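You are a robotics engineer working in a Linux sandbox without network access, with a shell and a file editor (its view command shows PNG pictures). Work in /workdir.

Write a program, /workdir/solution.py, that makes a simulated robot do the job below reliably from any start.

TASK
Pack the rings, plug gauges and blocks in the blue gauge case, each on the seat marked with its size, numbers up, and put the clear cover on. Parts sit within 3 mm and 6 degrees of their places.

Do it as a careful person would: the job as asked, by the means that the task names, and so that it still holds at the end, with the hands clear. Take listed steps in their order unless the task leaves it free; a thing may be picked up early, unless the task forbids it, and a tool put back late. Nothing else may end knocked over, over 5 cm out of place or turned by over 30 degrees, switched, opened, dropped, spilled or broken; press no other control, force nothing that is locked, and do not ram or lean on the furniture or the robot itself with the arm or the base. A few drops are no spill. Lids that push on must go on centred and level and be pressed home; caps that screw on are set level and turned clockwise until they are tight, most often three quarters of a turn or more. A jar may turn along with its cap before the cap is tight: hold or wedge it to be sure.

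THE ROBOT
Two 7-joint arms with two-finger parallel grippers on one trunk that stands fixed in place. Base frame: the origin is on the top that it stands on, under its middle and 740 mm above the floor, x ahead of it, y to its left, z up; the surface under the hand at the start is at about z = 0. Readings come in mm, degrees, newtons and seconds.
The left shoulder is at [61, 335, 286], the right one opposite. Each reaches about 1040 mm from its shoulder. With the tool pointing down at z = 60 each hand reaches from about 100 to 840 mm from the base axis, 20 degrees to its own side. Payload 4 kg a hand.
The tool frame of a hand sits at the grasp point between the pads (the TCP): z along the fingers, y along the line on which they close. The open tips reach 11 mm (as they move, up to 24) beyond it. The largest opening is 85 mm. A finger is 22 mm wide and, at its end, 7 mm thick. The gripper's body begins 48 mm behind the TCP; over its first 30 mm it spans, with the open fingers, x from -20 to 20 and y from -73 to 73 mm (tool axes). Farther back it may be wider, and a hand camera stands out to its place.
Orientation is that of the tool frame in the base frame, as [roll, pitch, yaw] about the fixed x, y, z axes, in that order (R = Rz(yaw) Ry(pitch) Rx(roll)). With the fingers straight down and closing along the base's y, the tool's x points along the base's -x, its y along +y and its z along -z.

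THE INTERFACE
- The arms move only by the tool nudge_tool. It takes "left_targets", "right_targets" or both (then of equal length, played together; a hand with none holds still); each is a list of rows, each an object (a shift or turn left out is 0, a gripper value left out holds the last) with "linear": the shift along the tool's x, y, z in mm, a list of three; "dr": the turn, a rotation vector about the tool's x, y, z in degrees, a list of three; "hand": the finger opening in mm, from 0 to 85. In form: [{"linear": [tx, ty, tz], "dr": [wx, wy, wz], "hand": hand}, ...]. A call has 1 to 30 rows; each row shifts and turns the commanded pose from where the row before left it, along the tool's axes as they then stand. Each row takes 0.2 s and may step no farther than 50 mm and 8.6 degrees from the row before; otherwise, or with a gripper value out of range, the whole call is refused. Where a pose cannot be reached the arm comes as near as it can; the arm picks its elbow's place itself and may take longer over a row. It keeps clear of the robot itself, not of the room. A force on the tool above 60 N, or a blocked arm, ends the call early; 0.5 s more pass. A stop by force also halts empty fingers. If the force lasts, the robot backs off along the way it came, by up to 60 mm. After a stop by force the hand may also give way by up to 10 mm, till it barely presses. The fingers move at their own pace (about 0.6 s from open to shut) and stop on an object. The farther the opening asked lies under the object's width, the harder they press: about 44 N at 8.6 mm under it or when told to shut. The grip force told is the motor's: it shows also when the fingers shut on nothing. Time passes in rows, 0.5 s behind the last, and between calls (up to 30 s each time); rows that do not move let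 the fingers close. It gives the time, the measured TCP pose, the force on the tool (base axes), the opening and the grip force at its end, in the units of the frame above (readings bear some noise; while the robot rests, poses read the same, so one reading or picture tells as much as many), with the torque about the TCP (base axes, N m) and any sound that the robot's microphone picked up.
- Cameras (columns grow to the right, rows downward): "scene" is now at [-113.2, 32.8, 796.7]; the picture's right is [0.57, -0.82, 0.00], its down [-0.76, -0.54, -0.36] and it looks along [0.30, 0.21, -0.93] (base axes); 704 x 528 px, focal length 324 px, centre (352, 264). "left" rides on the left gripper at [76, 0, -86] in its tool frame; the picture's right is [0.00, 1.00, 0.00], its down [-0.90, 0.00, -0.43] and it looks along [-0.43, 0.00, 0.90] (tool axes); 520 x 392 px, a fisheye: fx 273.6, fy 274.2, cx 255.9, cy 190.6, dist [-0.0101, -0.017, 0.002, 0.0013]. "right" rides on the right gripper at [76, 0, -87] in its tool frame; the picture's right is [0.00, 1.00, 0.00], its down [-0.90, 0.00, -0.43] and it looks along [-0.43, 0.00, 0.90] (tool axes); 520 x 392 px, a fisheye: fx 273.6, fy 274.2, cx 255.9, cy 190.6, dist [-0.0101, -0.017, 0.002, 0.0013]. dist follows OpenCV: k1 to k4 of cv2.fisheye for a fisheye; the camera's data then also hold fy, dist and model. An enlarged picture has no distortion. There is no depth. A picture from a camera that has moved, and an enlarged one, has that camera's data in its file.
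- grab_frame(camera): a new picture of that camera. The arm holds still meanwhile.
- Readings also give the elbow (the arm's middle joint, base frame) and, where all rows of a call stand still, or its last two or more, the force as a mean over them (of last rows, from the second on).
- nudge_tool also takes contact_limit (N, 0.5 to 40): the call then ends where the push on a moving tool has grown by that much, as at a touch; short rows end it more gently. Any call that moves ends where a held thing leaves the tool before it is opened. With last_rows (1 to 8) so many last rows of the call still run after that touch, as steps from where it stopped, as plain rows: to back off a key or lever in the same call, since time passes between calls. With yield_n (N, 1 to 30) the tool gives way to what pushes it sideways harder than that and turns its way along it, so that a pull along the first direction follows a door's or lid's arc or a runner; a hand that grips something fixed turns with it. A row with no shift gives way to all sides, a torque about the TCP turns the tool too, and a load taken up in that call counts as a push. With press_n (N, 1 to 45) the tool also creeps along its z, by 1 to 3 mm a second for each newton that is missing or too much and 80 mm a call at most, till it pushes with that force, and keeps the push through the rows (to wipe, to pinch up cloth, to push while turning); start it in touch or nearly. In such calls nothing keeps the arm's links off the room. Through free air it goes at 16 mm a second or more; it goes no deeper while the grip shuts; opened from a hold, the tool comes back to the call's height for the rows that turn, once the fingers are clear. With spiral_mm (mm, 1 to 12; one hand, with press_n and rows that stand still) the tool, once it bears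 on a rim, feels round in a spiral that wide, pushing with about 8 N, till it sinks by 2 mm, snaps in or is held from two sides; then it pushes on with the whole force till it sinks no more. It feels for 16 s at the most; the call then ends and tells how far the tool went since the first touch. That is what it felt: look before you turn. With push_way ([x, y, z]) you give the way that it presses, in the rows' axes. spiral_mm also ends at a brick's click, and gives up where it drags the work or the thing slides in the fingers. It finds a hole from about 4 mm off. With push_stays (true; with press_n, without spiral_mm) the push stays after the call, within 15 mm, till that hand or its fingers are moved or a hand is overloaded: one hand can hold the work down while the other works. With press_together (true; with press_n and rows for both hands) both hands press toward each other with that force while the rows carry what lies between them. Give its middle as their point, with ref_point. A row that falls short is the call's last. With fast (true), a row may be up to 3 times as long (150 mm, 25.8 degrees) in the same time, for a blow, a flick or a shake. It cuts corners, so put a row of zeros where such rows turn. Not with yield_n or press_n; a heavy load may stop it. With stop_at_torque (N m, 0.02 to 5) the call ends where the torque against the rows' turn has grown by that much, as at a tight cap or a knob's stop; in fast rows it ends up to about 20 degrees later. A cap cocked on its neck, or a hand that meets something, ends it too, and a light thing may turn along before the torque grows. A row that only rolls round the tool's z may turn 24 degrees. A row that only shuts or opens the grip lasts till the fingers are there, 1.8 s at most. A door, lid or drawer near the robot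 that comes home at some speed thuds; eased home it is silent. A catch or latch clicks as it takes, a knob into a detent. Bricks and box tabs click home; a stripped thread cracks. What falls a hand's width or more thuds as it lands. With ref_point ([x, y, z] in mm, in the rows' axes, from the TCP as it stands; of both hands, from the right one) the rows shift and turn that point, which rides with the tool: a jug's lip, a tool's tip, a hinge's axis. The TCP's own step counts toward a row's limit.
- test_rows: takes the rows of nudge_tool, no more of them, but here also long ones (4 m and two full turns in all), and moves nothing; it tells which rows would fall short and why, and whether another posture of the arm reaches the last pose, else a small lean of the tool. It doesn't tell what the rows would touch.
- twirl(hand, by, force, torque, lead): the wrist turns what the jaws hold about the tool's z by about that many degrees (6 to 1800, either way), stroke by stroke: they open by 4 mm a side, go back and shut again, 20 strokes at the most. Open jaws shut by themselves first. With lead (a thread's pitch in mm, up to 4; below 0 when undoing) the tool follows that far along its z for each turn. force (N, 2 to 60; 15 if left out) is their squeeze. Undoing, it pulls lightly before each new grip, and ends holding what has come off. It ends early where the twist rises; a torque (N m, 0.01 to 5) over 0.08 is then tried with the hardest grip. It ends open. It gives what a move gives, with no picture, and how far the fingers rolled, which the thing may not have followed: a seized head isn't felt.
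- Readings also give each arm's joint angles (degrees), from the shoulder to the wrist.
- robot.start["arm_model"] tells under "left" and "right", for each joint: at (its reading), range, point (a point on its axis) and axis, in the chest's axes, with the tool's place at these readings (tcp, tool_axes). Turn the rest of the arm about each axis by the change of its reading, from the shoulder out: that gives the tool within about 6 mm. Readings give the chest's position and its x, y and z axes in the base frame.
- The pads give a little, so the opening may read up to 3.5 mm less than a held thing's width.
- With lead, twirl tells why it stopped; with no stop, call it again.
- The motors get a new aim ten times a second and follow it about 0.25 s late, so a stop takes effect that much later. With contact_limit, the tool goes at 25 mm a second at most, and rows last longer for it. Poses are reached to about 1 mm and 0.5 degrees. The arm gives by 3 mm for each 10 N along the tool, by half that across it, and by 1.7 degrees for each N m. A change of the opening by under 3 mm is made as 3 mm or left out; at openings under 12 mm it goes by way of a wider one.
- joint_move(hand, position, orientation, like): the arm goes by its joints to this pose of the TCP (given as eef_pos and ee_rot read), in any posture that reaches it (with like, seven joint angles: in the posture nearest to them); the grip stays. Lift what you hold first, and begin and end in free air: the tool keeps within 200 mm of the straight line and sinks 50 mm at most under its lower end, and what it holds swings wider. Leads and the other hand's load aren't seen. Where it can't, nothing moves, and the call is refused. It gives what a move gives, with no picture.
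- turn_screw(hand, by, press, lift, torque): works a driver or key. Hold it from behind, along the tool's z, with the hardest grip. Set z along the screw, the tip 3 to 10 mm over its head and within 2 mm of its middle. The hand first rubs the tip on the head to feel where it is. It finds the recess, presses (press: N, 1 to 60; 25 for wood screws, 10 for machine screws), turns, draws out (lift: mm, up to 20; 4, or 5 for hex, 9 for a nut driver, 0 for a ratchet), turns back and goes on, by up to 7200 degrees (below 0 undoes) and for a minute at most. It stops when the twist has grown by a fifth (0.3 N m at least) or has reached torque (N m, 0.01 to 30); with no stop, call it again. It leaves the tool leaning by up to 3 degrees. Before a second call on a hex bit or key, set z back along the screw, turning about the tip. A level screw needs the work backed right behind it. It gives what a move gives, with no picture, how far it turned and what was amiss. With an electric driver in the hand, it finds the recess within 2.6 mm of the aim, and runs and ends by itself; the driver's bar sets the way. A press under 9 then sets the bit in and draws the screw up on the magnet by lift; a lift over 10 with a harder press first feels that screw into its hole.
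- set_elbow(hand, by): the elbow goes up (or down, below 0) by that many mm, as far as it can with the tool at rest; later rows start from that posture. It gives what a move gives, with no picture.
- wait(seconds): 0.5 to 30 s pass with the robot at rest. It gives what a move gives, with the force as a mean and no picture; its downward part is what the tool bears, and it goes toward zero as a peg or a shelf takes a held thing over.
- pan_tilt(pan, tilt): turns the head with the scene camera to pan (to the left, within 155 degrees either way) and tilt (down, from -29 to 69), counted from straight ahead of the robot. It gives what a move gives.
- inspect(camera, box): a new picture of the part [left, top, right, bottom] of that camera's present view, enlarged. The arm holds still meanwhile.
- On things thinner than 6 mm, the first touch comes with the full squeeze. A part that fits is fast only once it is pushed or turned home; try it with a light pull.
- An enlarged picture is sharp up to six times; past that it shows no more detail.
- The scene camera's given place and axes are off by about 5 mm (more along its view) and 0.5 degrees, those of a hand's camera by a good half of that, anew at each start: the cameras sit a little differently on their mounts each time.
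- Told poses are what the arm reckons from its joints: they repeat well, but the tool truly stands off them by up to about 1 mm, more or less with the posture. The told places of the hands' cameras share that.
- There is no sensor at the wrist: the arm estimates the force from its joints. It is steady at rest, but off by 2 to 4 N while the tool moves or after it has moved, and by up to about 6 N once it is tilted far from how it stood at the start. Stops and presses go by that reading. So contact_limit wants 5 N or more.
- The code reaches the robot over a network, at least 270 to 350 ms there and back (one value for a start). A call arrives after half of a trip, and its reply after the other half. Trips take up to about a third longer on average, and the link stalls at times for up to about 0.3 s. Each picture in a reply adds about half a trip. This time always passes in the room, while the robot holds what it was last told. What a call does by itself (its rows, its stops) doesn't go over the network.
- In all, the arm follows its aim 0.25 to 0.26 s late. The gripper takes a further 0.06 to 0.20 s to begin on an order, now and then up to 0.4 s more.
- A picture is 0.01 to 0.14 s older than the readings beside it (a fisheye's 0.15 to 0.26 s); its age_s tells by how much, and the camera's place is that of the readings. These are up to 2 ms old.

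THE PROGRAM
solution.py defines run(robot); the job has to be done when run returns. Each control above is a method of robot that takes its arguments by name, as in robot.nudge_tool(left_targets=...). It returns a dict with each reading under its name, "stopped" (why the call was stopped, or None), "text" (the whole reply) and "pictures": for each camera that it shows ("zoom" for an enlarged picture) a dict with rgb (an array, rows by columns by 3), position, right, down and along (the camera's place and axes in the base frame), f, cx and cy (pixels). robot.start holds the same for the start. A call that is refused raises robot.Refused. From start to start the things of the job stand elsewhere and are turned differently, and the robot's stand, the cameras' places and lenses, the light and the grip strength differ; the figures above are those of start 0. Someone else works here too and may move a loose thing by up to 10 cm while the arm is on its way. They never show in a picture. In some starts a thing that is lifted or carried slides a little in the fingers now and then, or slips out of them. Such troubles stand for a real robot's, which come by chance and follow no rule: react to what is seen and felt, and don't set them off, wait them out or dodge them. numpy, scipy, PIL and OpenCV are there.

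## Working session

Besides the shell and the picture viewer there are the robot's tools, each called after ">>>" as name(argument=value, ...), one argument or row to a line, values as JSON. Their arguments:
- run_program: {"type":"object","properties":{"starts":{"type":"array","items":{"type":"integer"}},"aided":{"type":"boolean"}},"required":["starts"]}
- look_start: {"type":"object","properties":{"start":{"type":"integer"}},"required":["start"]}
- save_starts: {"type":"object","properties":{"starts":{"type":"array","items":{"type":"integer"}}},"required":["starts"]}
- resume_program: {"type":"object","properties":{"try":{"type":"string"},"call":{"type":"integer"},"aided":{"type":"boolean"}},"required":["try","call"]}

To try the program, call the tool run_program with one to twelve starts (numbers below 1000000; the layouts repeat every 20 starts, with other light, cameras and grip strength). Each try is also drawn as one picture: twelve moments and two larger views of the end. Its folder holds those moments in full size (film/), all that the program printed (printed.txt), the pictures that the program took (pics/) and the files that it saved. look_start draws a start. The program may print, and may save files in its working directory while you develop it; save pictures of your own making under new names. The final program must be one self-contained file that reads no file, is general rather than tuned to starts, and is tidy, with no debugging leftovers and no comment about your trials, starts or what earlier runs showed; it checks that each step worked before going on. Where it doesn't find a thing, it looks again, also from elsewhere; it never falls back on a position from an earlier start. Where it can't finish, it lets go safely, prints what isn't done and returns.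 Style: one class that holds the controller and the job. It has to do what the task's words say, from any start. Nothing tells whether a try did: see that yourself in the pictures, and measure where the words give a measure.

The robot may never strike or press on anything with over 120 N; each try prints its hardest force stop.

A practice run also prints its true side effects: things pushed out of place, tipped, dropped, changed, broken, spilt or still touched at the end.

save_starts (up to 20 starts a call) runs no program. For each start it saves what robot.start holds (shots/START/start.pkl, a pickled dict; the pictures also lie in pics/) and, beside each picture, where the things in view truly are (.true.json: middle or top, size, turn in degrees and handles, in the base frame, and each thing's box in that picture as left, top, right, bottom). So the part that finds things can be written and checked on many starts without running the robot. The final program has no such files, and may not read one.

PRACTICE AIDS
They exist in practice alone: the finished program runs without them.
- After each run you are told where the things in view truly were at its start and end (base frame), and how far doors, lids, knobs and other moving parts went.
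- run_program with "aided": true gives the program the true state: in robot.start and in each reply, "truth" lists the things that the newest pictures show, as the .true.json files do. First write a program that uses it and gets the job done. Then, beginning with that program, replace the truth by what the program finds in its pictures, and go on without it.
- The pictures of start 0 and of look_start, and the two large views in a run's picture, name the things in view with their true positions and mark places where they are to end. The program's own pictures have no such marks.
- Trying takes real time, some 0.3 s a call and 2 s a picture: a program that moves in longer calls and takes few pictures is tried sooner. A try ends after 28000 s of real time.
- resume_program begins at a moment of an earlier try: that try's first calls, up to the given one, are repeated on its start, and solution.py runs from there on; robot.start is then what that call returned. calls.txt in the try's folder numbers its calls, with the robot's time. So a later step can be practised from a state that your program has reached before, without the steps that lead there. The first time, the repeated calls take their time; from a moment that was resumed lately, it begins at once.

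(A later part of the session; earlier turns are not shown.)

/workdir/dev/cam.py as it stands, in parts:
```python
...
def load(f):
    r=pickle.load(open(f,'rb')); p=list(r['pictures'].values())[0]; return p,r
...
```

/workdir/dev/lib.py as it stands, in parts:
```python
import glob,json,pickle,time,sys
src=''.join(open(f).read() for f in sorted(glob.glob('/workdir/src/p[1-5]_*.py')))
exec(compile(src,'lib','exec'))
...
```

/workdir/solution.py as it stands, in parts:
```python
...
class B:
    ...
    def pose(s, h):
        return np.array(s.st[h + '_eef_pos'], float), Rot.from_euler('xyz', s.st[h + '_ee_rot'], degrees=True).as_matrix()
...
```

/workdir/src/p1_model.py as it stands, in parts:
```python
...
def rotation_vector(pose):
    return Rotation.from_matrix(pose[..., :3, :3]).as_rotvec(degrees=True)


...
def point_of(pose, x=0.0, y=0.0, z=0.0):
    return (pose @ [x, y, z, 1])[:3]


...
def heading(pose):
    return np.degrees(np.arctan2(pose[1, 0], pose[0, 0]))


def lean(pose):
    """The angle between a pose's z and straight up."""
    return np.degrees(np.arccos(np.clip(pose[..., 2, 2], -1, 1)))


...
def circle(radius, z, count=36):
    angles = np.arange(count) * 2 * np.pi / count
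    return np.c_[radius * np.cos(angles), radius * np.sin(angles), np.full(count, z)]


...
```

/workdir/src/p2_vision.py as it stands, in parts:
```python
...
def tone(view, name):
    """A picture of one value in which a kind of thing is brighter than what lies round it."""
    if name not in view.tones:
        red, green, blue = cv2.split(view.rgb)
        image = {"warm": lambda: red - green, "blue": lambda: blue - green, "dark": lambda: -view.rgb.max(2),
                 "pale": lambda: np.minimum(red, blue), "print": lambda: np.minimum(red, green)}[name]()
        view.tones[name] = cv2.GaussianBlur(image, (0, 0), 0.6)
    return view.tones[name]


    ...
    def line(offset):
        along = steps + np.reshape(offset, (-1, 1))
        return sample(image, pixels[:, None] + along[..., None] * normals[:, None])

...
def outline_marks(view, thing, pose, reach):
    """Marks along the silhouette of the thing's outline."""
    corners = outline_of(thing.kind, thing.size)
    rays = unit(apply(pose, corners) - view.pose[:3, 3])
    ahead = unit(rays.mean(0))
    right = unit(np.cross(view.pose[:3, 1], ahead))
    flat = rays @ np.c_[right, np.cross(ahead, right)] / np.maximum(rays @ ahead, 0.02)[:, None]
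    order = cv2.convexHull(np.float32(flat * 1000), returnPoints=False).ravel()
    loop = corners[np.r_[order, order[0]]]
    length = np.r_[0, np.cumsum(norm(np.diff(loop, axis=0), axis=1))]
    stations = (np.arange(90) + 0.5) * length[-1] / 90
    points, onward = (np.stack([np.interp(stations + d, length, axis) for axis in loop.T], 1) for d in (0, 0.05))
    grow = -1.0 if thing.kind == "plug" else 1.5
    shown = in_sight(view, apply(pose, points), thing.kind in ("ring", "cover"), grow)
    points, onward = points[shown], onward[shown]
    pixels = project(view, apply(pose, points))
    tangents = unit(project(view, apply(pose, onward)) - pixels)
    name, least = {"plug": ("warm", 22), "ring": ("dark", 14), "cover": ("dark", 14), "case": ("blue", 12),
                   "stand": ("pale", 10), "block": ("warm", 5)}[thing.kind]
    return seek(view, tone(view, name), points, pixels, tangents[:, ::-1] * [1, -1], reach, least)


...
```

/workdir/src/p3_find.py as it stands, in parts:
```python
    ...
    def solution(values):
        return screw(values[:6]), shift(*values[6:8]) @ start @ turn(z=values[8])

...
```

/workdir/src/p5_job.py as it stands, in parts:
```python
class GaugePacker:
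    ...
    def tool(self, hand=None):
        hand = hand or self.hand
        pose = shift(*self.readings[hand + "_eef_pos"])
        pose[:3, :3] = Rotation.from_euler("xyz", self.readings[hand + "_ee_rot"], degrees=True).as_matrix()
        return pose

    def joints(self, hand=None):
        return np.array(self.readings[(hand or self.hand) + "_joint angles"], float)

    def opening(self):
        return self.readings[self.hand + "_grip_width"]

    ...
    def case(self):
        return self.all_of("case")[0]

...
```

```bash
            tool = poses[best] @ grip
            if self.travel(shift(z=HOVER) @ tool, joints[best], onward=[tool]):
                return poses[best]
            self.barred.append((self.hand, tool))
        return None

    def check_load(self, view):
        """Finds how the load sits in the fingers now."""
        seen = self.held(view, [1, 0.6, LOCKED, LOCKED, LOCKED, LOCKED], 3)
        if seen.score < 0.7 or apart(seen.pose, self.tool() @ self.load.pose)[0] > 0.7:
            seen = self.held(view, [5, 0.3, 8, 0.3, 8, 0.3], 10)
        self.load.pose = inv(self.tool()) @ seen.pose

    def insert(self, seat):
        """Lowers the load into the seat that it hovers over."""
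        thing, case = self.load.thing, self.case()
        in_case, depth = inv(case.pose) @ seat, ENGAGEMENT[thing.kind]
        for attempt in range(4):
            view = self.look()
            self.check_load(view)
            seen = fit([self.without_parts(view)], case, [1.5, 1.5, 0.5, LOCKED, LOCKED, 0.3], 3)
            tool = seen.pose @ in_case @ inv(self.load.pose)
            self.glide([shift(z=depth + 30) @ tool, shift(z=depth + 6) @ tool], step=25)
            self.feel(shift(z=-1.2) @ tool, 10, 3)
            if self.tool()[2, 3] - tool[2, 3] > 0.4 * depth and attempt:
                self.play([self.aims[self.hand]] * 3, press_n=10, spiral_mm=4, push_way=(-self.tool()[2, :3]).tolist())
            if self.tool()[2, 3] - tool[2, 3] < 0.4 * depth:
                return seen.pose @ in_case
            self.glide([shift(z=HOVER) @ tool], step=25)
        raise RuntimeError(f"the {thing.kind} does not go into its seat")

    def let_go(self, pose):
        """Opens the fingers round the load, which rests at that pose, and draws the hand up."""
        thing, width, self.load = self.load.thing, self.load.width, None
        thing.pose, thing.doubt = pose, 1.5
        self.set_fingers(width + 10)
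        self.glide([shift(z=HOVER) @ self.aims[self.hand]], step=25)
        self.things.append(thing)
        return thing

    def set_aside(self):
        """Stands the load on a clear place of the table."""
        spot = self.carry(self.free_spot(self.load.thing))
        if spot is None:
            raise RuntimeError(f"found no place to set the {self.load.thing.kind} down")
        self.check_load(self.look())
        tool = spot @ inv(self.load.pose)
        self.glide([shift(z=15) @ tool], step=25)
        self.feel(shift(z=-2) @ tool, 8, 3)
        self.let_go(spot)

    def pack(self, thing):
        """Takes the thing to its seat, or at least nearer to it."""
        seat = self.carry(self.seat_of(self.load.thing)) if self.take(thing) else None
        if seat is None:
            return self.set_aside()
        thing = self.let_go(self.insert(seat))
        seen = fit([self.look()], thing, [3, 3, 0.5, LOCKED, LOCKED, 2], 5)
        thing.packed = seen.score > 0.5 and apart(seen.pose, thing.pose)[0] < 2.5
        if not thing.packed:
            raise RuntimeError(f"the {thing.kind} does not sit in its seat")

    # ------------------------------------------------------------ the job

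    def missing(self):
        wanted = {"case": 1, "cover": 1, "stand": 1, "block": 2, "plug": 4, "ring": 3}
        return [kind for kind, count in wanted.items() if len(self.all_of(kind)) < count]

    def next_thing(self):
        """The loose thing to deal with next: the cover once every seat is filled."""
        kinds = [kind for kind in PARTS if self.free_sizes(kind)] or ["cover"]
        if not all(self.all_of(kind, False) for kind in kinds):
            self.survey()
            self.search(lambda: all(self.all_of(kind, False) for kind in kinds), (300, 0))
        shoulder = (60, 330 * SIDE.get(self.hand, 0))
        return min((t for kind in kinds for t in self.all_of(kind, False)), default=None,
                   key=lambda t: (t.setbacks // 2, kinds.index(t.kind), norm(t.pose[:2, 3] - shoulder)))

    def recover(self):
        """After a setback: frees the hand, backs it off and looks again."""
        if self.hand is None:
            return
        if self.load and self.opening() > self.load.width - 5:
            return self.set_aside()
        self.load = None
        self.set_fingers(max(self.opening(), 30) if self.opening() < 5 else self.opening() + 8 if self.opening() < 77 else 85)
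        height = self.tool()[2, 3]
        if height < 170:
            self.glide([self.aims[self.hand] @ shift(z=height - 190)], step=25)
        self.take_stock(self.look())

    def run(self):
        self.survey()
        self.search(lambda: not self.missing(), (300, 0))
        for _ in range(30):
            if not self.all_of("case") or self.all_of("cover", True):
                break
            thing = None
            try:
                thing = self.next_thing()
                if thing is None:
                    break
                self.pack(thing)
            except RuntimeError as setback:
                print(f"Trying again: {setback}.")
                if thing:
                    thing.setbacks += 1
                self.recover()
        if self.hand:
            self.park()
        left = [f"{kind} {size}" for kind in PARTS for size in self.free_sizes(kind)]
        left += [] if self.all_of("cover", True) else ["the cover"]
        print("Not done: " + ", ".join(left) if left else "All gauges are packed and the cover is on.")


def run(robot):
    GaugePacker(robot).run()
E
python3 - <<'E'
s=open('/workdir/src/p2_vision.py').read()
s=s.replace('def in_sight(view, points, behind_too=False, grow=0.0):','def in_sight(view, points, behind_too=False, grow=0.0, margin=3):')
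s=s.replace('    return in_frame(view, project(view, points)) & ~hidden(eye, ends, fingers) & ~hidden(eye, points, view.screens)','''    shown = in_frame(view, project(view, points), margin)
    return shown & ~hidden(eye, ends, fingers) & ~hidden(eye, points, view.screens)''')
s=s.replace('''    middle = apply(thing.pose, outline_of(thing.kind, thing.size)).mean(0)
''','''    middle = middle_of(thing)
''')
open('/workdir/src/p2_vision.py','w').write(s)
s=open('/workdir/src/p1_model.py').read()
s=s.replace('''def fingertip(opening):''','''def middle_of(thing):
    return apply(thing.pose, outline_of(thing.kind, thing.size)).mean(0)


def fingertip(opening):''')
open('/workdir/src/p1_model.py','w').write(s)
s=open('/workdir/dev/lib.py').read()
s=s.replace('p[1-4]_','p[1-5]_').replace("packed=False))","packed=False,doubt=2,setbacks=0))")
open('/workdir/dev/lib.py','w').write(s)
E
cat > dev/t_plan.py <<'E'
from lib import *
class Fake:
    Refused=ValueError
    def __init__(s,n): s.start=pickle.load(open(f'/workdir/shots/{n}/start.pkl','rb'))
    def test_rows(s,**k): return {'text':'every row is in reach'}
for n in map(int,sys.argv[1:] or range(20)):
    g=GaugePacker(Fake(n)); g.things=layout(n); g.mounts={h:np.eye(4) for h in HANDS}
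    sizes=[12,14,17]
    for t in g.things:
        if t.kind=='plug' and t.size is None: t.size=sizes.pop()
    out=[]; t0=time.time()
    for _ in range(14):
        kinds=[k for k in PARTS if g.all_of(k,False)] or ['cover']
        c=[t for k in kinds for t in g.all_of(k,False)]
        if not c: break
        sh=(60,330*SIDE.get(g.hand,0))
        t=min(c,key=lambda t:(t.setbacks//2,kinds.index(t.kind),norm(t.pose[:2,3]-sh)))
        try: p=g.plan(t)
        except RuntimeError as e: out.append(f'FAIL:{t.kind}{t.pose[:2,3]}'); t.setbacks+=2; continue
        g.hand=p.hand
        out.append(f"{t.kind[0]}{p.hand[0].upper()}{180-lean(p.grip.pose):.0f}:{p.cost:.1f}"+('' if p.direct else '(via)'))
        t.pose=p.goal; t.packed=p.direct
    print(n,' '.join(out),f'{time.time()-t0:.1f}s')
E
cd dev; python3 t_plan.py
```

```text
0 bR15:2.6 bR0:1.0 pR15:1.8 pL15:2.7 pR0:1.9 pR0:0.4 rR15:1.2 rR0:0.3 rR0:0.7 cL0:2.5 4.8s
1 bR0:1.5 bR0:0.8 pR30:2.4 pR0:0.7 pR0:0.6 pR0:0.6 rR15:1.3 rR0:0.6 rR0:0.7 cL0:2.2 4.4s
2 bR0:0.8 bR15:1.7 pR15:1.3 pR0:0.5 pR0:0.8 pR0:0.3 rR0:0.7 rR0:0.5 rR0:0.5 cL0:2.2 3.6s
3 bR0:0.7 bR0:0.4 pR0:0.1 pR0:0.3 pR15:0.9 pR0:0.4 rR15:1.2 rR15:1.4 rR15:1.2 cL0:1.9 2.8s
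4 bR0:0.8 bL0:2.4 pL0:0.9 pL45:6.9 pL30:2.2 pL0:0.4 rL15:1.5 rL0:1.3 rL15:1.0 cR0:2.2 5.8s
5 bR0:0.5 bR0:0.5 pR15:1.8 pR15:1.1 pR0:0.9 pR0:0.4 rR15:1.4 rR15:1.5 rR0:0.9 cL0:1.9 4.0s
6 bR0:1.0 bR0:0.8 pR0:0.4 pR0:0.3 pR0:0.3 pR0:0.3 rL0:2.1 rL15:1.1 rL0:1.1 cL0:0.9 3.1s
7 bL0:1.5 bL0:0.5 pL0:0.8 pL0:0.6 pL0:0.4 pL15:1.0 rL0:0.9 rL0:0.6 rL0:0.7 cR0:2.2 3.9s
8 bL15:1.5 bL15:2.0 pL30:2.1 pL30:2.2 pR0:1.8 pR0:0.3 rR0:0.2 rR15:1.3 rR15:1.4 cL15:3.1 5.1s
9 bR0:1.6 bR15:1.3 pR15:1.1 pR0:1.0 pR0:0.5 pR0:0.3 rR15:1.2 rR0:0.5 rR0:0.7 cL0:2.0 3.8s
10 bR0:0.7 bR0:1.3 pR15:1.1 pR0:0.2 pR0:0.4 pR0:0.5 rR15:1.1 rR0:0.9 rR15:1.5 cR0:0.8 3.7s
11 bR0:0.7 bR0:1.5 pR0:0.3 pR0:0.4 pR0:0.2 pR0:0.5 rR15:1.0 rR15:1.3 rR15:1.6 cR0:0.5 3.2s
12 bR15:1.2 bR0:0.6 pR15:1.0 pR15:1.4 pR15:1.5 pR30:5.4 rR15:1.0 rR0:1.1 rR0:0.9 cL15:3.6 5.2s
13 bR0:1.3 bR0:0.8 pL15:2.9 pL0:0.7 pL0:0.3 pL15:1.6 rL0:0.7 rL0:0.9 rL0:0.4 cR0:1.9 4.5s
14 bL15:1.4 bL15:1.6 pL0:0.6 pL0:0.3 pL0:0.3 pL15:1.1 rL15:1.1 rL0:0.4 rL0:1.6 cR15:3.4 4.1s
15 bL0:0.5 bL0:0.8 pL15:0.9 pL0:0.5 pL0:0.6 pL15:1.2 rL15:1.2 rL15:1.7 rL15:1.4 cL0:0.6 4.0s
16 bR0:0.4 bR0:0.7 pR0:0.2 pR0:0.3 pR0:0.4 pR15:1.0 rR15:1.4 rR15:1.2 rR0:0.6 cL0:2.2 2.9s
17 bL0:2.0 bL0:1.0 pL0:0.5 pL0:0.9 pL0:0.3 pL0:0.8 rL15:1.1 rL0:0.1 rL0:0.7 cR0:1.9 3.8s
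18 bR0:1.5 bL15:3.2 pL15:1.2 pL15:1.5 pL15:1.2 pL15:1.0 rR0:1.8 rR15:2.1 rR15:1.2 cL0:2.3 6.1s
19 bL0:1.0 bL0:0.4 pL15:1.1 pL15:1.0 pL0:0.3 pL15:1.0 rL15:1.2 rL15:1.3 rL15:1.1 cR0:1.9 3.6s
```

```bash
cd /workdir; ls runs/009_start4/pics runs/009_start4; df -h /workdir | tail -1
cat > dev/tail.py <<'E'


# ======================= development logging =======================
import pickle, time, traceback


def brief(pose):
    return f"{np.round(pose[:3, 3], 1).tolist()} r{np.round(rotation_vector(pose), 1).tolist()}"


class Dev(GaugePacker):
    def __init__(self, robot):
        super().__init__(robot)
        self.log, self.truth, self.file = [], [], open("dev.txt", "w")
        self.keep("start", {}, robot.start)

    def say(self, *a):
        print(f"[{len(self.log) - 1} {self.readings['clock']:.0f}s]", *a, file=self.file, flush=True)

    def keep(self, name, args, reply):
        slim = dict(reply)
        slim["pictures"] = {k: {a: b for a, b in p.items() if a != "rgb"} for k, p in (reply.get("pictures") or {}).items()}
        self.log.append((name, args, slim))

    def call(self, name, **a):
        try:
            r = super().call(name, **a)
        except self.robot.Refused as e:
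            self.log.append((name, a, str(e)))
            self.say("REFUSED", name, e)
            raise
        self.keep(name, a, r)
        if r.get("truth") and name == "grab_frame":
            self.truth = r["truth"]
        if r.get("stopped"):
            self.say("  stopped:", r["stopped"][:110])
        if name == "test_rows" and "every row" not in r["text"]:
            self.say("  test:", r["text"][:230].replace("\n", " "))
        if name == "joint_move":
            self.say("  joint_move", np.round(a["like"]), np.round(self.joints()))
        if "sound" in r.get("text", "").lower() or "thud" in r.get("text", ""):
            self.say("  SOUND", [l for l in r["text"].split("\n") if "ound" in l or "thud" in l])
        return r

    def true_of(self, thing, pose):
        name = {"ring": "setting ring", "plug": "plug gauge", "block": "length block", "cover": "dust cover", "case": "gauge case"}[thing.kind]
        mid = point_of(pose, z={"case": 24}.get(thing.kind) or HEIGHT[thing.kind] / 2)
        c = [t for t in self.truth if t["name"] == name]
        if not c:
            return ""
        t = min(c, key=lambda t: norm(t["centre"] - mid))
        return f"TRUE-EST {np.round(t['centre'] - mid, 1).tolist()} tilt {t['tilt']} (est {lean(pose):.1f})" + (
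            f" dyaw {(t['yaw'] - heading(pose) + 90) % 180 - 90:.1f}" if thing.kind in ("block", "cover", "case") else "")

    def list(self):
        return " ".join(f"{t.kind[:2]}{t.size or ''}{'*' * t.packed}({t.pose[0, 3]:.0f},{t.pose[1, 3]:.0f}{',%.0f' % t.pose[2, 3] if abs(t.pose[2, 3]) > 1 and not t.packed else ''}{' lying' * bool(lean(t.pose) > 30)})" for t in self.things if not t.packed)

    def survey(self):
        super().survey(); self.say("survey", self.list())

    def search(self, found, near):
        n = len(self.log); r = super().search(found, near)
        if len(self.log) > n: self.say("search", r, self.list())
        return r

    def calibrate(self):
        super().calibrate(); self.say("calibrated", self.hand, brief(self.mounts[self.hand]), "case", brief(self.case().pose), list(self.numbers))

    def line_up(self, thing):
        self.say("==", thing.kind, thing.size, np.round(thing.pose[:3, 3]))
        thing, p = super().line_up(thing)
        self.say(f"lined up {thing.kind} {thing.size} {p.hand} tilt {180 - lean(p.grip.pose):.0f} cost {p.cost:.1f} direct {p.direct}", np.round(thing.pose[:3, 3], 1), self.true_of(thing, thing.pose), np.round(self.joints()))
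        return thing, p

    def read_number(self, plug):
        r = super().read_number(plug); self.say("  read", r); return r

    def held(self, view, spread, reach):
        r = super().held(view, spread, reach)
        self.say(f"  held s{r.score:.2f} n{r.seen} w{self.opening():.1f} change", brief(inv(self.tool()) @ r.pose @ inv(self.load.pose)), self.true_of(r, r.pose))
        return r

    def insert(self, seat):
        r = super().insert(seat)
        self.say("  inserted; foot-seat", np.round((self.tool() @ self.load.pose)[:3, 3] - r[:3, 3], 1), "seat shift", np.round(r[:3, 3] - seat[:3, 3], 1), "F", self.readings[self.hand + "_wrist_force"])
        return r

    def pack(self, thing):
        try:
            super().pack(thing)
            t = self.things[-1]
            self.say("  done", t.packed, self.true_of(t, t.pose))
        except RuntimeError as e:
            self.say("SETBACK", e); raise

    def recover(self):
        super().recover(); self.say("recovered", self.list())


def run(robot):
    job, t0 = Dev(robot), time.time()
    try:
        job.run()
    except Exception:
        job.say(traceback.format_exc()); print(traceback.format_exc()[-600:])
    job.say(f"end; real {time.time() - t0:.0f}s cpu {time.process_time():.0f}s")
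    pickle.dump(job.log, open("log.pkl", "wb"))
E
cat > dev/build.sh <<'E'
#!/bin/bash
cd /workdir
if [ "$1" = final ]; then cat src/p[1-5]_*.py > solution.py; else cat src/p[1-5]_*.py dev/tail.py > solution.py; fi
python3 -m py_compile solution.py && wc -l solution.py
E
chmod +x dev/build.sh; dev/build.sh
```

```text
runs/009_start4:
calls.txt
film
film.png
l.pkl
l.png
pics
printed.txt
r.pkl
r.png
sc.pkl
sc.png
scl.pkl
scl.png
scr.pkl
scr.png
solution.py
st.pkl
start.pkl

runs/009_start4/pics:
000_left.json
000_left.png
000_right.json
000_right.png
000_scene.json
000_scene.png
004_scene.json
004_scene.png
005_zoom.json
005_zoom.png
006_zoom.json
006_zoom.png
007_left.json
007_left.png
008_right.json
008_right.png
/dev/vda        252G  1.8G   80G   3% /
1529 solution.py
```

>>> run_program(
  starts=[2],
  aided=true,
)

```text
start 2: the program ran to its end; ended at 69 s after 46 calls; force stops 0; side effects: none; picture: runs/010_start2/film.png
truly, at the start (base frame, mm): setting ring middle [534.0, -193.0, 8.0], turned -68.0 degrees; setting ring middle [401.0, 9.0, 8.0], turned -88.0 degrees; setting ring middle [313.0, -8.0, 8.0], turned 127.0 degrees; plug gauge middle [488.0, -51.0, 31.0], turned -143.0 degrees; plug gauge middle [127.0, 25.0, 31.0], turned -143.0 degrees; plug gauge middle [358.0, -167.0, 31.0], turned 168.0 degrees; plug gauge middle [305.0, -289.0, 31.0], turned -75.0 degrees; length block middle [147.0, -148.0, 10.0], turned -94.0 degrees; length block middle [129.0, 113.0, 10.0], turned 19.0 degrees; dust cover middle [378.0, 517.0, 51.0], turned -162.0 degrees; gauge case middle [335.0, 200.0, 24.0], turned 90.0 degrees; plug gauge stand middle [230.0, -65.0, 11.0], turned 90.0 degrees
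truly, at the end (base frame, mm): setting ring middle [534.0, -193.0, 8.0], turned -68.0 degrees; setting ring middle [401.0, 9.0, 8.0], turned -88.0 degrees; setting ring middle [313.0, -8.0, 8.0], turned 127.0 degrees; plug gauge middle [488.0, -51.0, 31.0], turned -143.0 degrees; plug gauge middle [127.0, 25.0, 31.0], turned -143.0 degrees; plug gauge middle [358.0, -167.0, 31.0], turned 168.0 degrees; plug gauge middle [305.0, -289.0, 31.0], turned -75.0 degrees; length block middle [147.0, -148.0, 10.0], turned -94.0 degrees; length block middle [320.0, 245.0, 39.0], turned 90.0 degrees; dust cover middle [378.0, 517.0, 51.0], turned -162.0 degrees; gauge case middle [335.0, 200.0, 24.0], turned 90.0 degrees; plug gauge stand middle [230.0, -65.0, 11.0], turned 90.0 degrees
Trying again: the block does not sit in its seat.
^^^^^^^^^^^^^^^^^^^^^^^^^^^^^^^^^^^^^^^^^^^^^^^^^^^^^^^^^^^^^^^^^^^^^^^^^^^^^^^^^^^^^^^^^^^^^^^^^^^^^^^^^^^^^^^^^^^^^^^^^^^^^^^^^^^^^^^^^^^^^^^^^^^^^^^^^^^^^^^^^^^^^^^^^
  File "solution.py", line 1478, in <genexpr>
    return " ".join(f"{t.kind[:2]}{t.size or ''}{'*' * t.packed}({t.pose[0, 3]:.0f},{t.pose[1, 3]:.0f}{',%.0f' % t.pose[2, 3] if abs(t.pose[2, 3]) > 1 and not t.packed else ''}{' lying' * bool(lean(t.pose) > 30)})" for t in self.things if not t.packed)
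                                                 ~~~~^~~~~~~~~~
TypeError: can't multiply sequence by non-int of type 'numpy.bool'
```

```bash
cd /workdir; cat $(ls -d runs/* | tail -1)/dev.txt | cut -c1-220
```

```text
[9 11s] survey ca(334,214) st(231,-54) bl40(146,-139) bl55(128,123) ri20(539,-179) ri25(403,23) ri30(315,4) pl(492,-38) pl(361,-156) pl20(309,-278) pl(128,35) co(380,535)
[9 11s] == block 55 [128. 123.   0.]
[21 36s] calibrated right [1.1, 1.7, 4.8] r[-0.3, 0.0, 0.0] case [333.8, 200.2, 0.0] r[0.0, 0.0, 90.3] [12, 14, 17, 20]
[28 44s] lined up block 55 right tilt 0 cost 0.4 direct True [128.8 113.   -0. ] TRUE-EST [0.2, -0.0, 0.0] tilt 0 (est 0.0) dyaw -1.7 [ 61.  29. -30.  96.  16.  58. -76.]
[34 52s]   held s0.62 n35 w20.0 change [0.1, -0.1, 0.0] r[0.0, 0.0, -0.0] TRUE-EST [0.5, -0.3, -0.0] tilt 0 (est 0.0) dyaw 0.1
[38 58s]   held s0.68 n44 w20.0 change [0.5, -1.2, 0.0] r[0.0, 0.0, -0.0] TRUE-EST [1.6, -0.7, -0.6] tilt 0 (est 0.1) dyaw 0.4
[38 58s]   held s0.68 n41 w20.0 change [0.2, -0.9, 0.7] r[0.0, -0.3, -0.3] TRUE-EST [1.3, -0.2, 0.1] tilt 0 (est 0.3) dyaw 0.1
[40 63s]   inserted; foot-seat [-0.2 -0.1 -0.6] seat shift [-0.1  0.1  0. ] F [-0.7, -0.1, 0.4]
[43 66s] SETBACK the block does not sit in its seat
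[46 69s] Traceback (most recent call last):
  File "solution.py", line 1408, in run
    self.pack(thing)
    ~~~~~~~~~^^^^^^^
  File "solution.py", line 1512, in pack
    super().pack(thing)
    ~~~~~~~~~~~~^^^^^^^
  File "solution.py", line 1366, in pack
    raise RuntimeError(f"the {thing.kind} does not sit in its seat")
RuntimeError: the block does not sit in its seat

During handling of the above exception, another exception occurred:

Traceback (most recent call last):
  File "solution.py", line 1525, in run
    job.run()
    ~~~~~~~^^
  File "solution.py", line 1413, in run
    self.recover()
    ~~~~~~~~~~~~^^
  File "solution.py", line 1519, in recover
    super().recover(); self.say("recovered", self.list())
                                             ~~~~~~~~~^^
  File "solution.py", line 1478, in list
    return " ".join(f"{t.kind[:2]}{t.size or ''}{'*' * t.packed}({t.pose[0, 3]:.0f},{t.pose[1, 3]:.0f}{',%.0f' % t.pose[2, 3] if abs(t.pose[2, 3]) > 1 and not t.packed else ''}{' lying' * bool(lean(t.pose) > 30)})" for t
           ~~~~~~~~^^^^^^^^^^^^^^^^^^^^^^^^^^^^^^^^^^^^^^^^^^^^^^^^^^^^^^^^^^^^^^^^^^^^^^^^^^^^^^^^^^^^^^^^^^^^^^^^^^^^^^^^^^^^^^^^^^^^^^^^^^^^^^^^^^^^^^^^^^^^^^^^^^^^^^^^^^^^^^^^^^^^^^^^^^^^^^^^^^^^^^^^^^^^^^^^^^^^^^^^^
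  File "solution.py", line 1478, in <genexpr>
    return " ".join(f"{t.kind[:2]}{t.size or ''}{'*' * t.packed}({t.pose[0, 3]:.0f},{t.pose[1, 3]:.0f}{',%.0f' % t.pose[2, 3] if abs(t.pose[2, 3]) > 1 and not t.packed else ''}{' lying' * bool(lean(t.pose) > 30)})" for t
                                                 ~~~~^~~~~~~~~~
TypeError: can't multiply sequence by non-int of type 'numpy.bool'

[46 69s] end; real 111s cpu 6s
```

```bash
cd /workdir; sed -i "s/' lying' \* bool(lean(t.pose) > 30)/' lying' * int(lean(t.pose) > 30)/; s/'\*' \* t.packed/'*' * int(t.packed)/" dev/tail.py; ls runs/010_start2/pics/*.png | xargs -n1 basename | tr '\n' ' '; cat runs/010_start2/calls.txt | tr '\n' ';'
cat > dev/replay.py <<'E'
"""replay(run, upto) -> job object driven by a logged run; fits are recorded in FITS as (call, views, result)"""
import glob,pickle,os,sys
SRC=''.join(open(f).read() for f in sorted(glob.glob('/workdir/src/p[1-5]_*.py')))
class End(BaseException): pass
def load(run, own=False):
    d=glob.glob(f'/workdir/runs/{run}*')[0]
    G={}
    exec(compile(open(d+'/solution.py').read() if own else SRC+open('/workdir/dev/tail.py').read(),'sol','exec'),G)
    import cv2
    log=pickle.load(open(d+'/log.pkl','rb'))
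    files=sorted(f for f in glob.glob(d+'/pics/*.png') if not os.path.basename(f).startswith('000'))
    k=0
    for i,(n,a,r) in enumerate(log):
        if isinstance(r,str): continue
        for c,p in r['pictures'].items():
            if i==0: p['file']=f'{d}/pics/000_{c}.png'
            else: p['file']=files[k]; k+=1
    class R:
        class Refused(Exception): pass
        def __init__(s): s.i=0; s.start=s.full(log[0][2]); s.upto=len(log)-1
        def full(s,r):
            r=dict(r); r['pictures']={c:{**p,'rgb':cv2.imread(p['file'])[...,::-1]} for c,p in r['pictures'].items()}; return r
        def __getattr__(s,name):
            def f(**a):
                s.i+=1
                if s.i>s.upto: raise End('end')
                if log[s.i][0]!=name: raise End(f'diverged at {s.i}: {name} vs {log[s.i][0]}')
                if isinstance(log[s.i][2],str): raise s.Refused(log[s.i][2])
                return s.full(log[s.i][2])
            return f
    return G,R(),log
def replay(run,upto=None,own=False,since=0):
    os.chdir('/tmp'); G,r,log=load(run,own)
    if upto: r.upto=upto
    fits=[]; fit0=G['fit']
    def fit(views,thing,*a,**k):
        out=fit0(views,thing,*a,**k)
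        if r.i>=since: fits.append((r.i,views,thing,out,a,sys._getframe(1).f_code.co_name+'<'+sys._getframe(2).f_code.co_name))
        return out
    G['fit']=fit
    job=G['Dev'](r)
    try: job.run()
    except End as e: print(e)
    G['fit']=fit0
    return G,job,fits,log
def show(G,view,res,zoom=3,size=130,k=0):
    import numpy as np,cv2
    m=res.marks[k]; px=G['project'](view,G['apply'](res.pose,m[:,:3])); e=G['misses'](view,m,res.pose)
    allpx=G['silhouette'](view,res); c=(allpx.max(0)+allpx.min(0))/2
    if res.kind in('case','cover'): zoom,size,c=1,520,np.array([260,196])
    M=np.array([[zoom,0,zoom*(size/2-c[0])],[0,zoom,zoom*(size/2-c[1])]],float)
    img=cv2.warpAffine(np.clip(view.rgb,0,255).astype(np.uint8),M,(int(zoom*size),)*2,flags=cv2.INTER_CUBIC)
    for p,mm,ee in zip(px,m,e):
        a=M@np.r_[p,1]; b=M@np.r_[p-ee*mm[3:5],1]
        cv2.circle(img,tuple(np.int32(a)),1,(255,0,255) if mm[6] else (0,0,255),-1)
        if mm[6] and abs(ee)>0.8: cv2.line(img,tuple(np.int32(a)),tuple(np.int32(b)),(255,255,0),1)
    cv2.putText(img,f'{res.kind}{res.size} s{res.score:.2f} n{res.seen}',(4,14),0,0.5,(255,255,0),1)
    return img
def sheet(imgs,path='/workdir/pics/a.png',cols=4,size=390):
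    import numpy as np,cv2
    imgs=[cv2.resize(i,(size,size*i.shape[0]//i.shape[1]),interpolation=cv2.INTER_AREA) for i in imgs]
    h=max(i.shape[0] for i in imgs)
    out=np.zeros((h*-(-len(imgs)//cols),size*min(cols,len(imgs)),3),np.uint8)
    for k,i in enumerate(imgs): out[k//cols*h:k//cols*h+i.shape[0],k%cols*size:k%cols*size+size]=i
    cv2.imwrite(path,out[...,::-1])
E
cat > dev/fits.py <<'E'
import sys; from replay import *
run=sys.argv[1]; calls=[int(c) for c in sys.argv[2].split(',')]; kind=sys.argv[3] if len(sys.argv)>3 else None
G,job,fits,log=replay(run,max(calls),own=len(sys.argv)>4,since=min(calls))
sel=[f for f in fits if f[0] in calls and (kind in(None,'any') and 'explain' not in f[5] or f[2].kind==kind)]
for f in sel: print(f[0],f[5],f[2].kind,f[3].size,round(f[3].score,2),f[3].seen)
sheet([show(G,f[1][0],f[3],2.5,156) for f in sel[:12]])
E
cd dev; python3 fits.py 010 27,31,34,38,43 any
```

```text
000_left.png 000_right.png 000_scene.png 008_scene.png 009_zoom.png 010_zoom.png 011_zoom.png 017_right.png 018_zoom.png 022_right.png 026_right.png 032_right.png 036_right.png 041_right.png 046_right.png 052_right.png 056_right.png 1 0.2 s test_rows;2 4.8 s nudge_tool;3 5.1 s test_rows;4 9.7 s nudge_tool;5 11.4 s pan_tilt;6 11.7 s grab_frame;7 12.1 s inspect;8 13.3 s inspect;9 14.4 s inspect;10 16.0 s test_rows;11 16.3 s test_rows;12 16.7 s test_rows;13 22.3 s nudge_tool;14 22.7 s grab_frame;15 23.2 s inspect;16 23.7 s test_rows;17 28.5 s nudge_tool;18 28.8 s grab_frame;19 29.4 s test_rows;20 36.2 s nudge_tool;21 36.5 s grab_frame;22 38.8 s test_rows;23 39.1 s test_rows;24 39.5 s test_rows;25 43.5 s nudge_tool;26 43.9 s grab_frame;27 44.6 s test_rows;28 44.9 s test_rows;29 46.9 s nudge_tool;30 47.2 s grab_frame;31 48.6 s nudge_tool;32 51.0 s nudge_tool;33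 52.4 s nudge_tool;34 52.8 s grab_frame;35 54.8 s nudge_tool;36 55.1 s test_rows;37 58.5 s nudge_tool;38 58.8 s grab_frame;39 60.8 s nudge_tool;40 62.6 s nudge_tool;41 63.9 s nudge_tool;42 65.7 s nudge_tool;43 66.0 s grab_frame;44 67.3 s nudge_tool;45 68.8 s nudge_tool;46 69.1 s grab_frame;Trying again: the block does not sit in its seat.
end
34 held<held block 55 0.62 35
38 held<held block 55 0.68 44
38 held<held block 55 0.68 41
38 insert<insert case None 1.0 62
43 pack<pack block 55 0.44 90
```

View /workdir/pics/a.png

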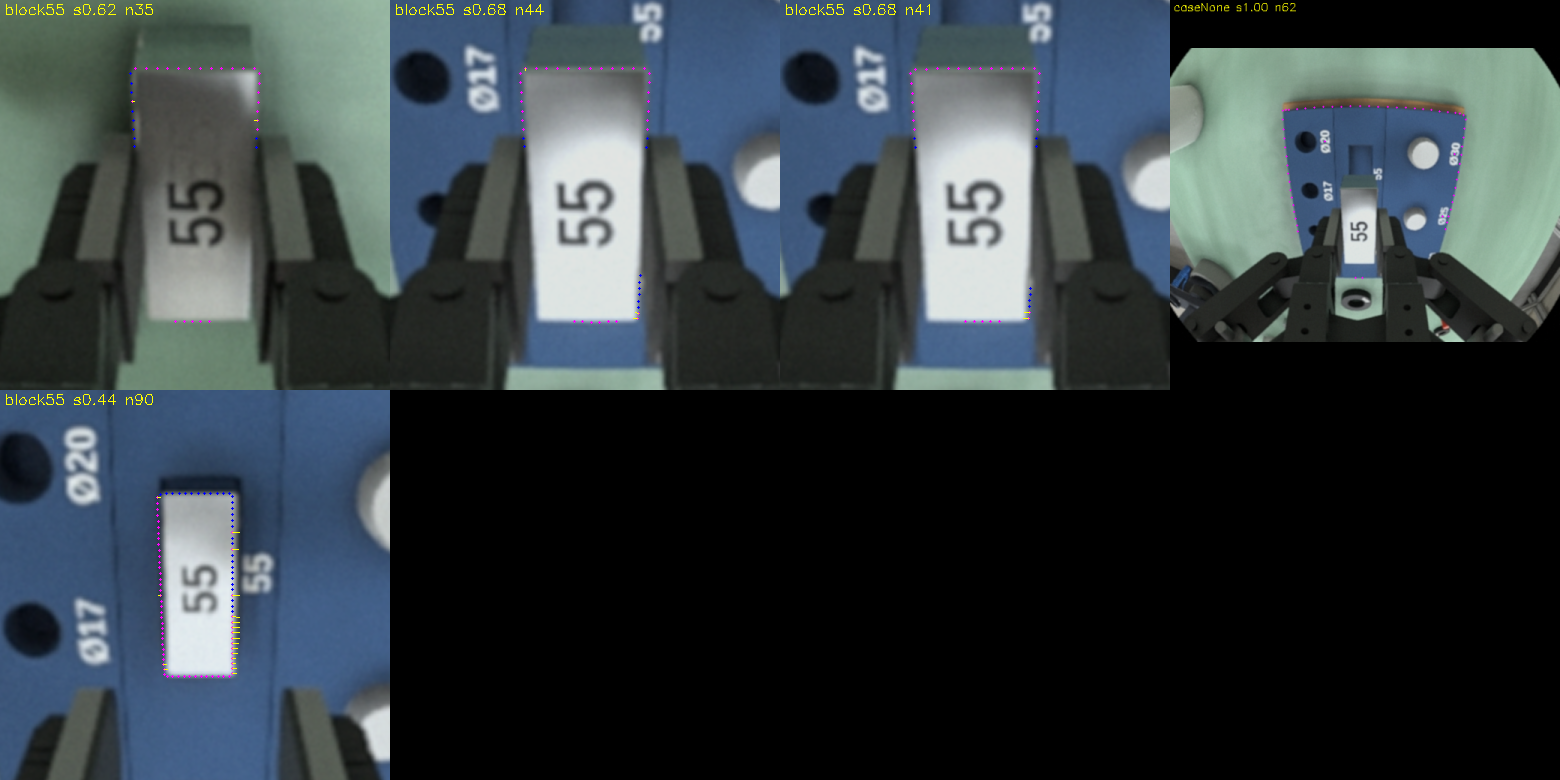

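```bash
cd /workdir; python3 - <<'E'
s=open('src/p2_vision.py').read()
s=s.replace('''"warm": lambda: red - green, "blue"''','''"red": lambda: red - green, "grey": lambda: red - 0.8 * green,
                 "blue"''')
s=s.replace('"plug": ("warm", 22)','"plug": ("red", 22)').replace('"block": ("warm", 5)','"block": ("grey", 4)')
open('src/p2_vision.py','w').write(s)
s=open('dev/tail.py').read()
s=s.replace('''def run(robot):
    job, t0''','''plain_fit = fit


def fit(views, thing, *a, **k):
    import sys
    r = plain_fit(views, thing, *a, **k)
    f = sys._getframe(1)
    who = f.f_code.co_name if f.f_code.co_name != "settle" else f.f_back.f_code.co_name
    if who in ("insert", "pack", "take") and JOB:
        JOB[0].say(f"  fit {who} {r.kind} s{r.score:.2f} n{r.seen} labels {(r.marks[0][:, 6] > 1).sum() // 2} moved", brief(inv(thing.pose) @ r.pose))
    return r


JOB = []


def run(robot):
    job, t0''').replace('''        self.keep("start"''','''        JOB[:] = [self]
        self.keep("start"''')
open('dev/tail.py','w').write(s)
E
cd dev; python3 fits.py 010 30,34,38,43 any; cut -c1-200 /tmp/dev.txt; ./build.sh
```

```text
end
30 settle<take block 55 0.91 90
34 held<held block 55 0.86 35
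38 held<held block 55 0.7 41
38 held<held block 55 0.75 43
38 insert<insert case None 1.0 62
43 pack<pack block 55 1.0 90
[9 11s] survey ca(334,214) st(231,-54) bl40(149,-138) bl55(128,123) ri20(539,-179) ri25(403,23) ri30(315,4) pl(492,-38) pl(361,-156) pl20(309,-278) pl(128,35) co(380,535)
[9 11s] == block 55 [128. 123.   0.]
[21 36s] calibrated right [1.1, 1.7, 4.8] r[-0.3, 0.0, 0.0] case [333.8, 200.2, 0.0] r[0.0, 0.0, 90.3] [12, 14, 17, 20]
[28 44s] lined up block 55 right tilt 0 cost 0.4 direct True [128.3 112.7  -0. ] TRUE-EST [0.7, 0.3, 0.0] tilt 0 (est 0.0) dyaw -0.2 [ 61.  29. -30.  96.  16.  58. -76.]
[34 52s]   held s0.86 n35 w20.0 change [0.2, -0.1, 0.0] r[-0.0, 0.0, 0.0] TRUE-EST [0.5, -0.2, -0.0] tilt 0 (est 0.0) dyaw -0.2
[38 58s]   held s0.70 n41 w20.0 change [0.7, -1.0, 0.0] r[0.0, 0.0, 0.0] TRUE-EST [1.4, -0.9, -0.6] tilt 0 (est 0.1) dyaw 0.1
[38 58s]   held s0.75 n43 w20.0 change [0.1, -0.9, 1.2] r[0.0, -0.8, -0.2] TRUE-EST [1.3, 0.0, 0.6] tilt 0 (est 0.8) dyaw -0.1
[40 63s]   inserted; foot-seat [-0.2 -0.4 -1.2] seat shift [-0.1  0.1  0. ] F [-0.7, -0.1, 0.4]
[43 66s]   done True TRUE-EST [1.5, -0.2, -0.0] tilt 0 (est 0.0) dyaw -0.2
[43 66s] == block 40 [ 146. -148.   -0.]
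1547 solution.py
```

>>> run_program(
  starts=[2],
  aided=true,
)

```text
start 2: the program ran to its end; ended at 659 s after 607 calls; force stops 0; side effects: none; picture: runs/011_start2/film.png
truly, at the start (base frame, mm): setting ring middle [534.0, -193.0, 8.0], turned -68.0 degrees; setting ring middle [401.0, 9.0, 8.0], turned -88.0 degrees; setting ring middle [313.0, -8.0, 8.0], turned 127.0 degrees; plug gauge middle [488.0, -51.0, 31.0], turned -143.0 degrees; plug gauge middle [127.0, 25.0, 31.0], turned -143.0 degrees; plug gauge middle [358.0, -167.0, 31.0], turned 168.0 degrees; plug gauge middle [305.0, -289.0, 31.0], turned -75.0 degrees; length block middle [147.0, -148.0, 10.0], turned -94.0 degrees; length block middle [129.0, 113.0, 10.0], turned 19.0 degrees; dust cover middle [378.0, 517.0, 51.0], turned -162.0 degrees; gauge case middle [335.0, 200.0, 24.0], turned 90.0 degrees; plug gauge stand middle [230.0, -65.0, 11.0], turned 90.0 degrees
truly, at the end (base frame, mm): setting ring middle [380.0, 126.0, 44.0], turned -44.0 degrees; setting ring middle [380.0, 195.0, 44.0], turned -74.0 degrees; setting ring middle [380.0, 269.0, 44.0], turned 166.0 degrees; plug gauge middle [267.0, 122.0, 51.0], turned -147.0 degrees; plug gauge middle [267.0, 174.0, 51.0], turned -134.0 degrees; plug gauge middle [267.0, 226.0, 51.0], turned -159.0 degrees; plug gauge middle [267.0, 278.0, 51.0], turned -108.0 degrees; length block middle [320.0, 145.0, 39.0], turned -90.0 degrees; length block middle [320.0, 245.0, 39.0], turned 90.0 degrees; dust cover middle [378.0, 517.0, 51.0], turned -162.0 degrees; drill middle [197.0, -833.0, 56.0], turned 90.0 degrees
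Trying again: could not line up on the plug.
Trying again: the plug is no longer where it was.
Trying again: the ring does not sit in its seat.
Trying again: the ring does not sit in its seat.
Trying again: the ring does not sit in its seat.
Trying again: the ring slipped out of the fingers.
Trying again: the ring has moved.
Trying again: the ring has moved.
Trying again: the ring has moved.
Trying again: the ring has moved.
Trying again: the ring has moved.
Trying again: the ring has moved.
Trying again: the ring has moved.
Trying again: the ring has moved.
Trying again: the ring has moved.
Trying again: the ring has moved.
Trying again: the ring has moved.
Trying again: the ring has moved.
Trying again: the ring has moved.
Trying again: the ring has moved.
Trying again: the ring has moved.
Trying again: the ring has moved.
Not done: ring 30, the cover
```

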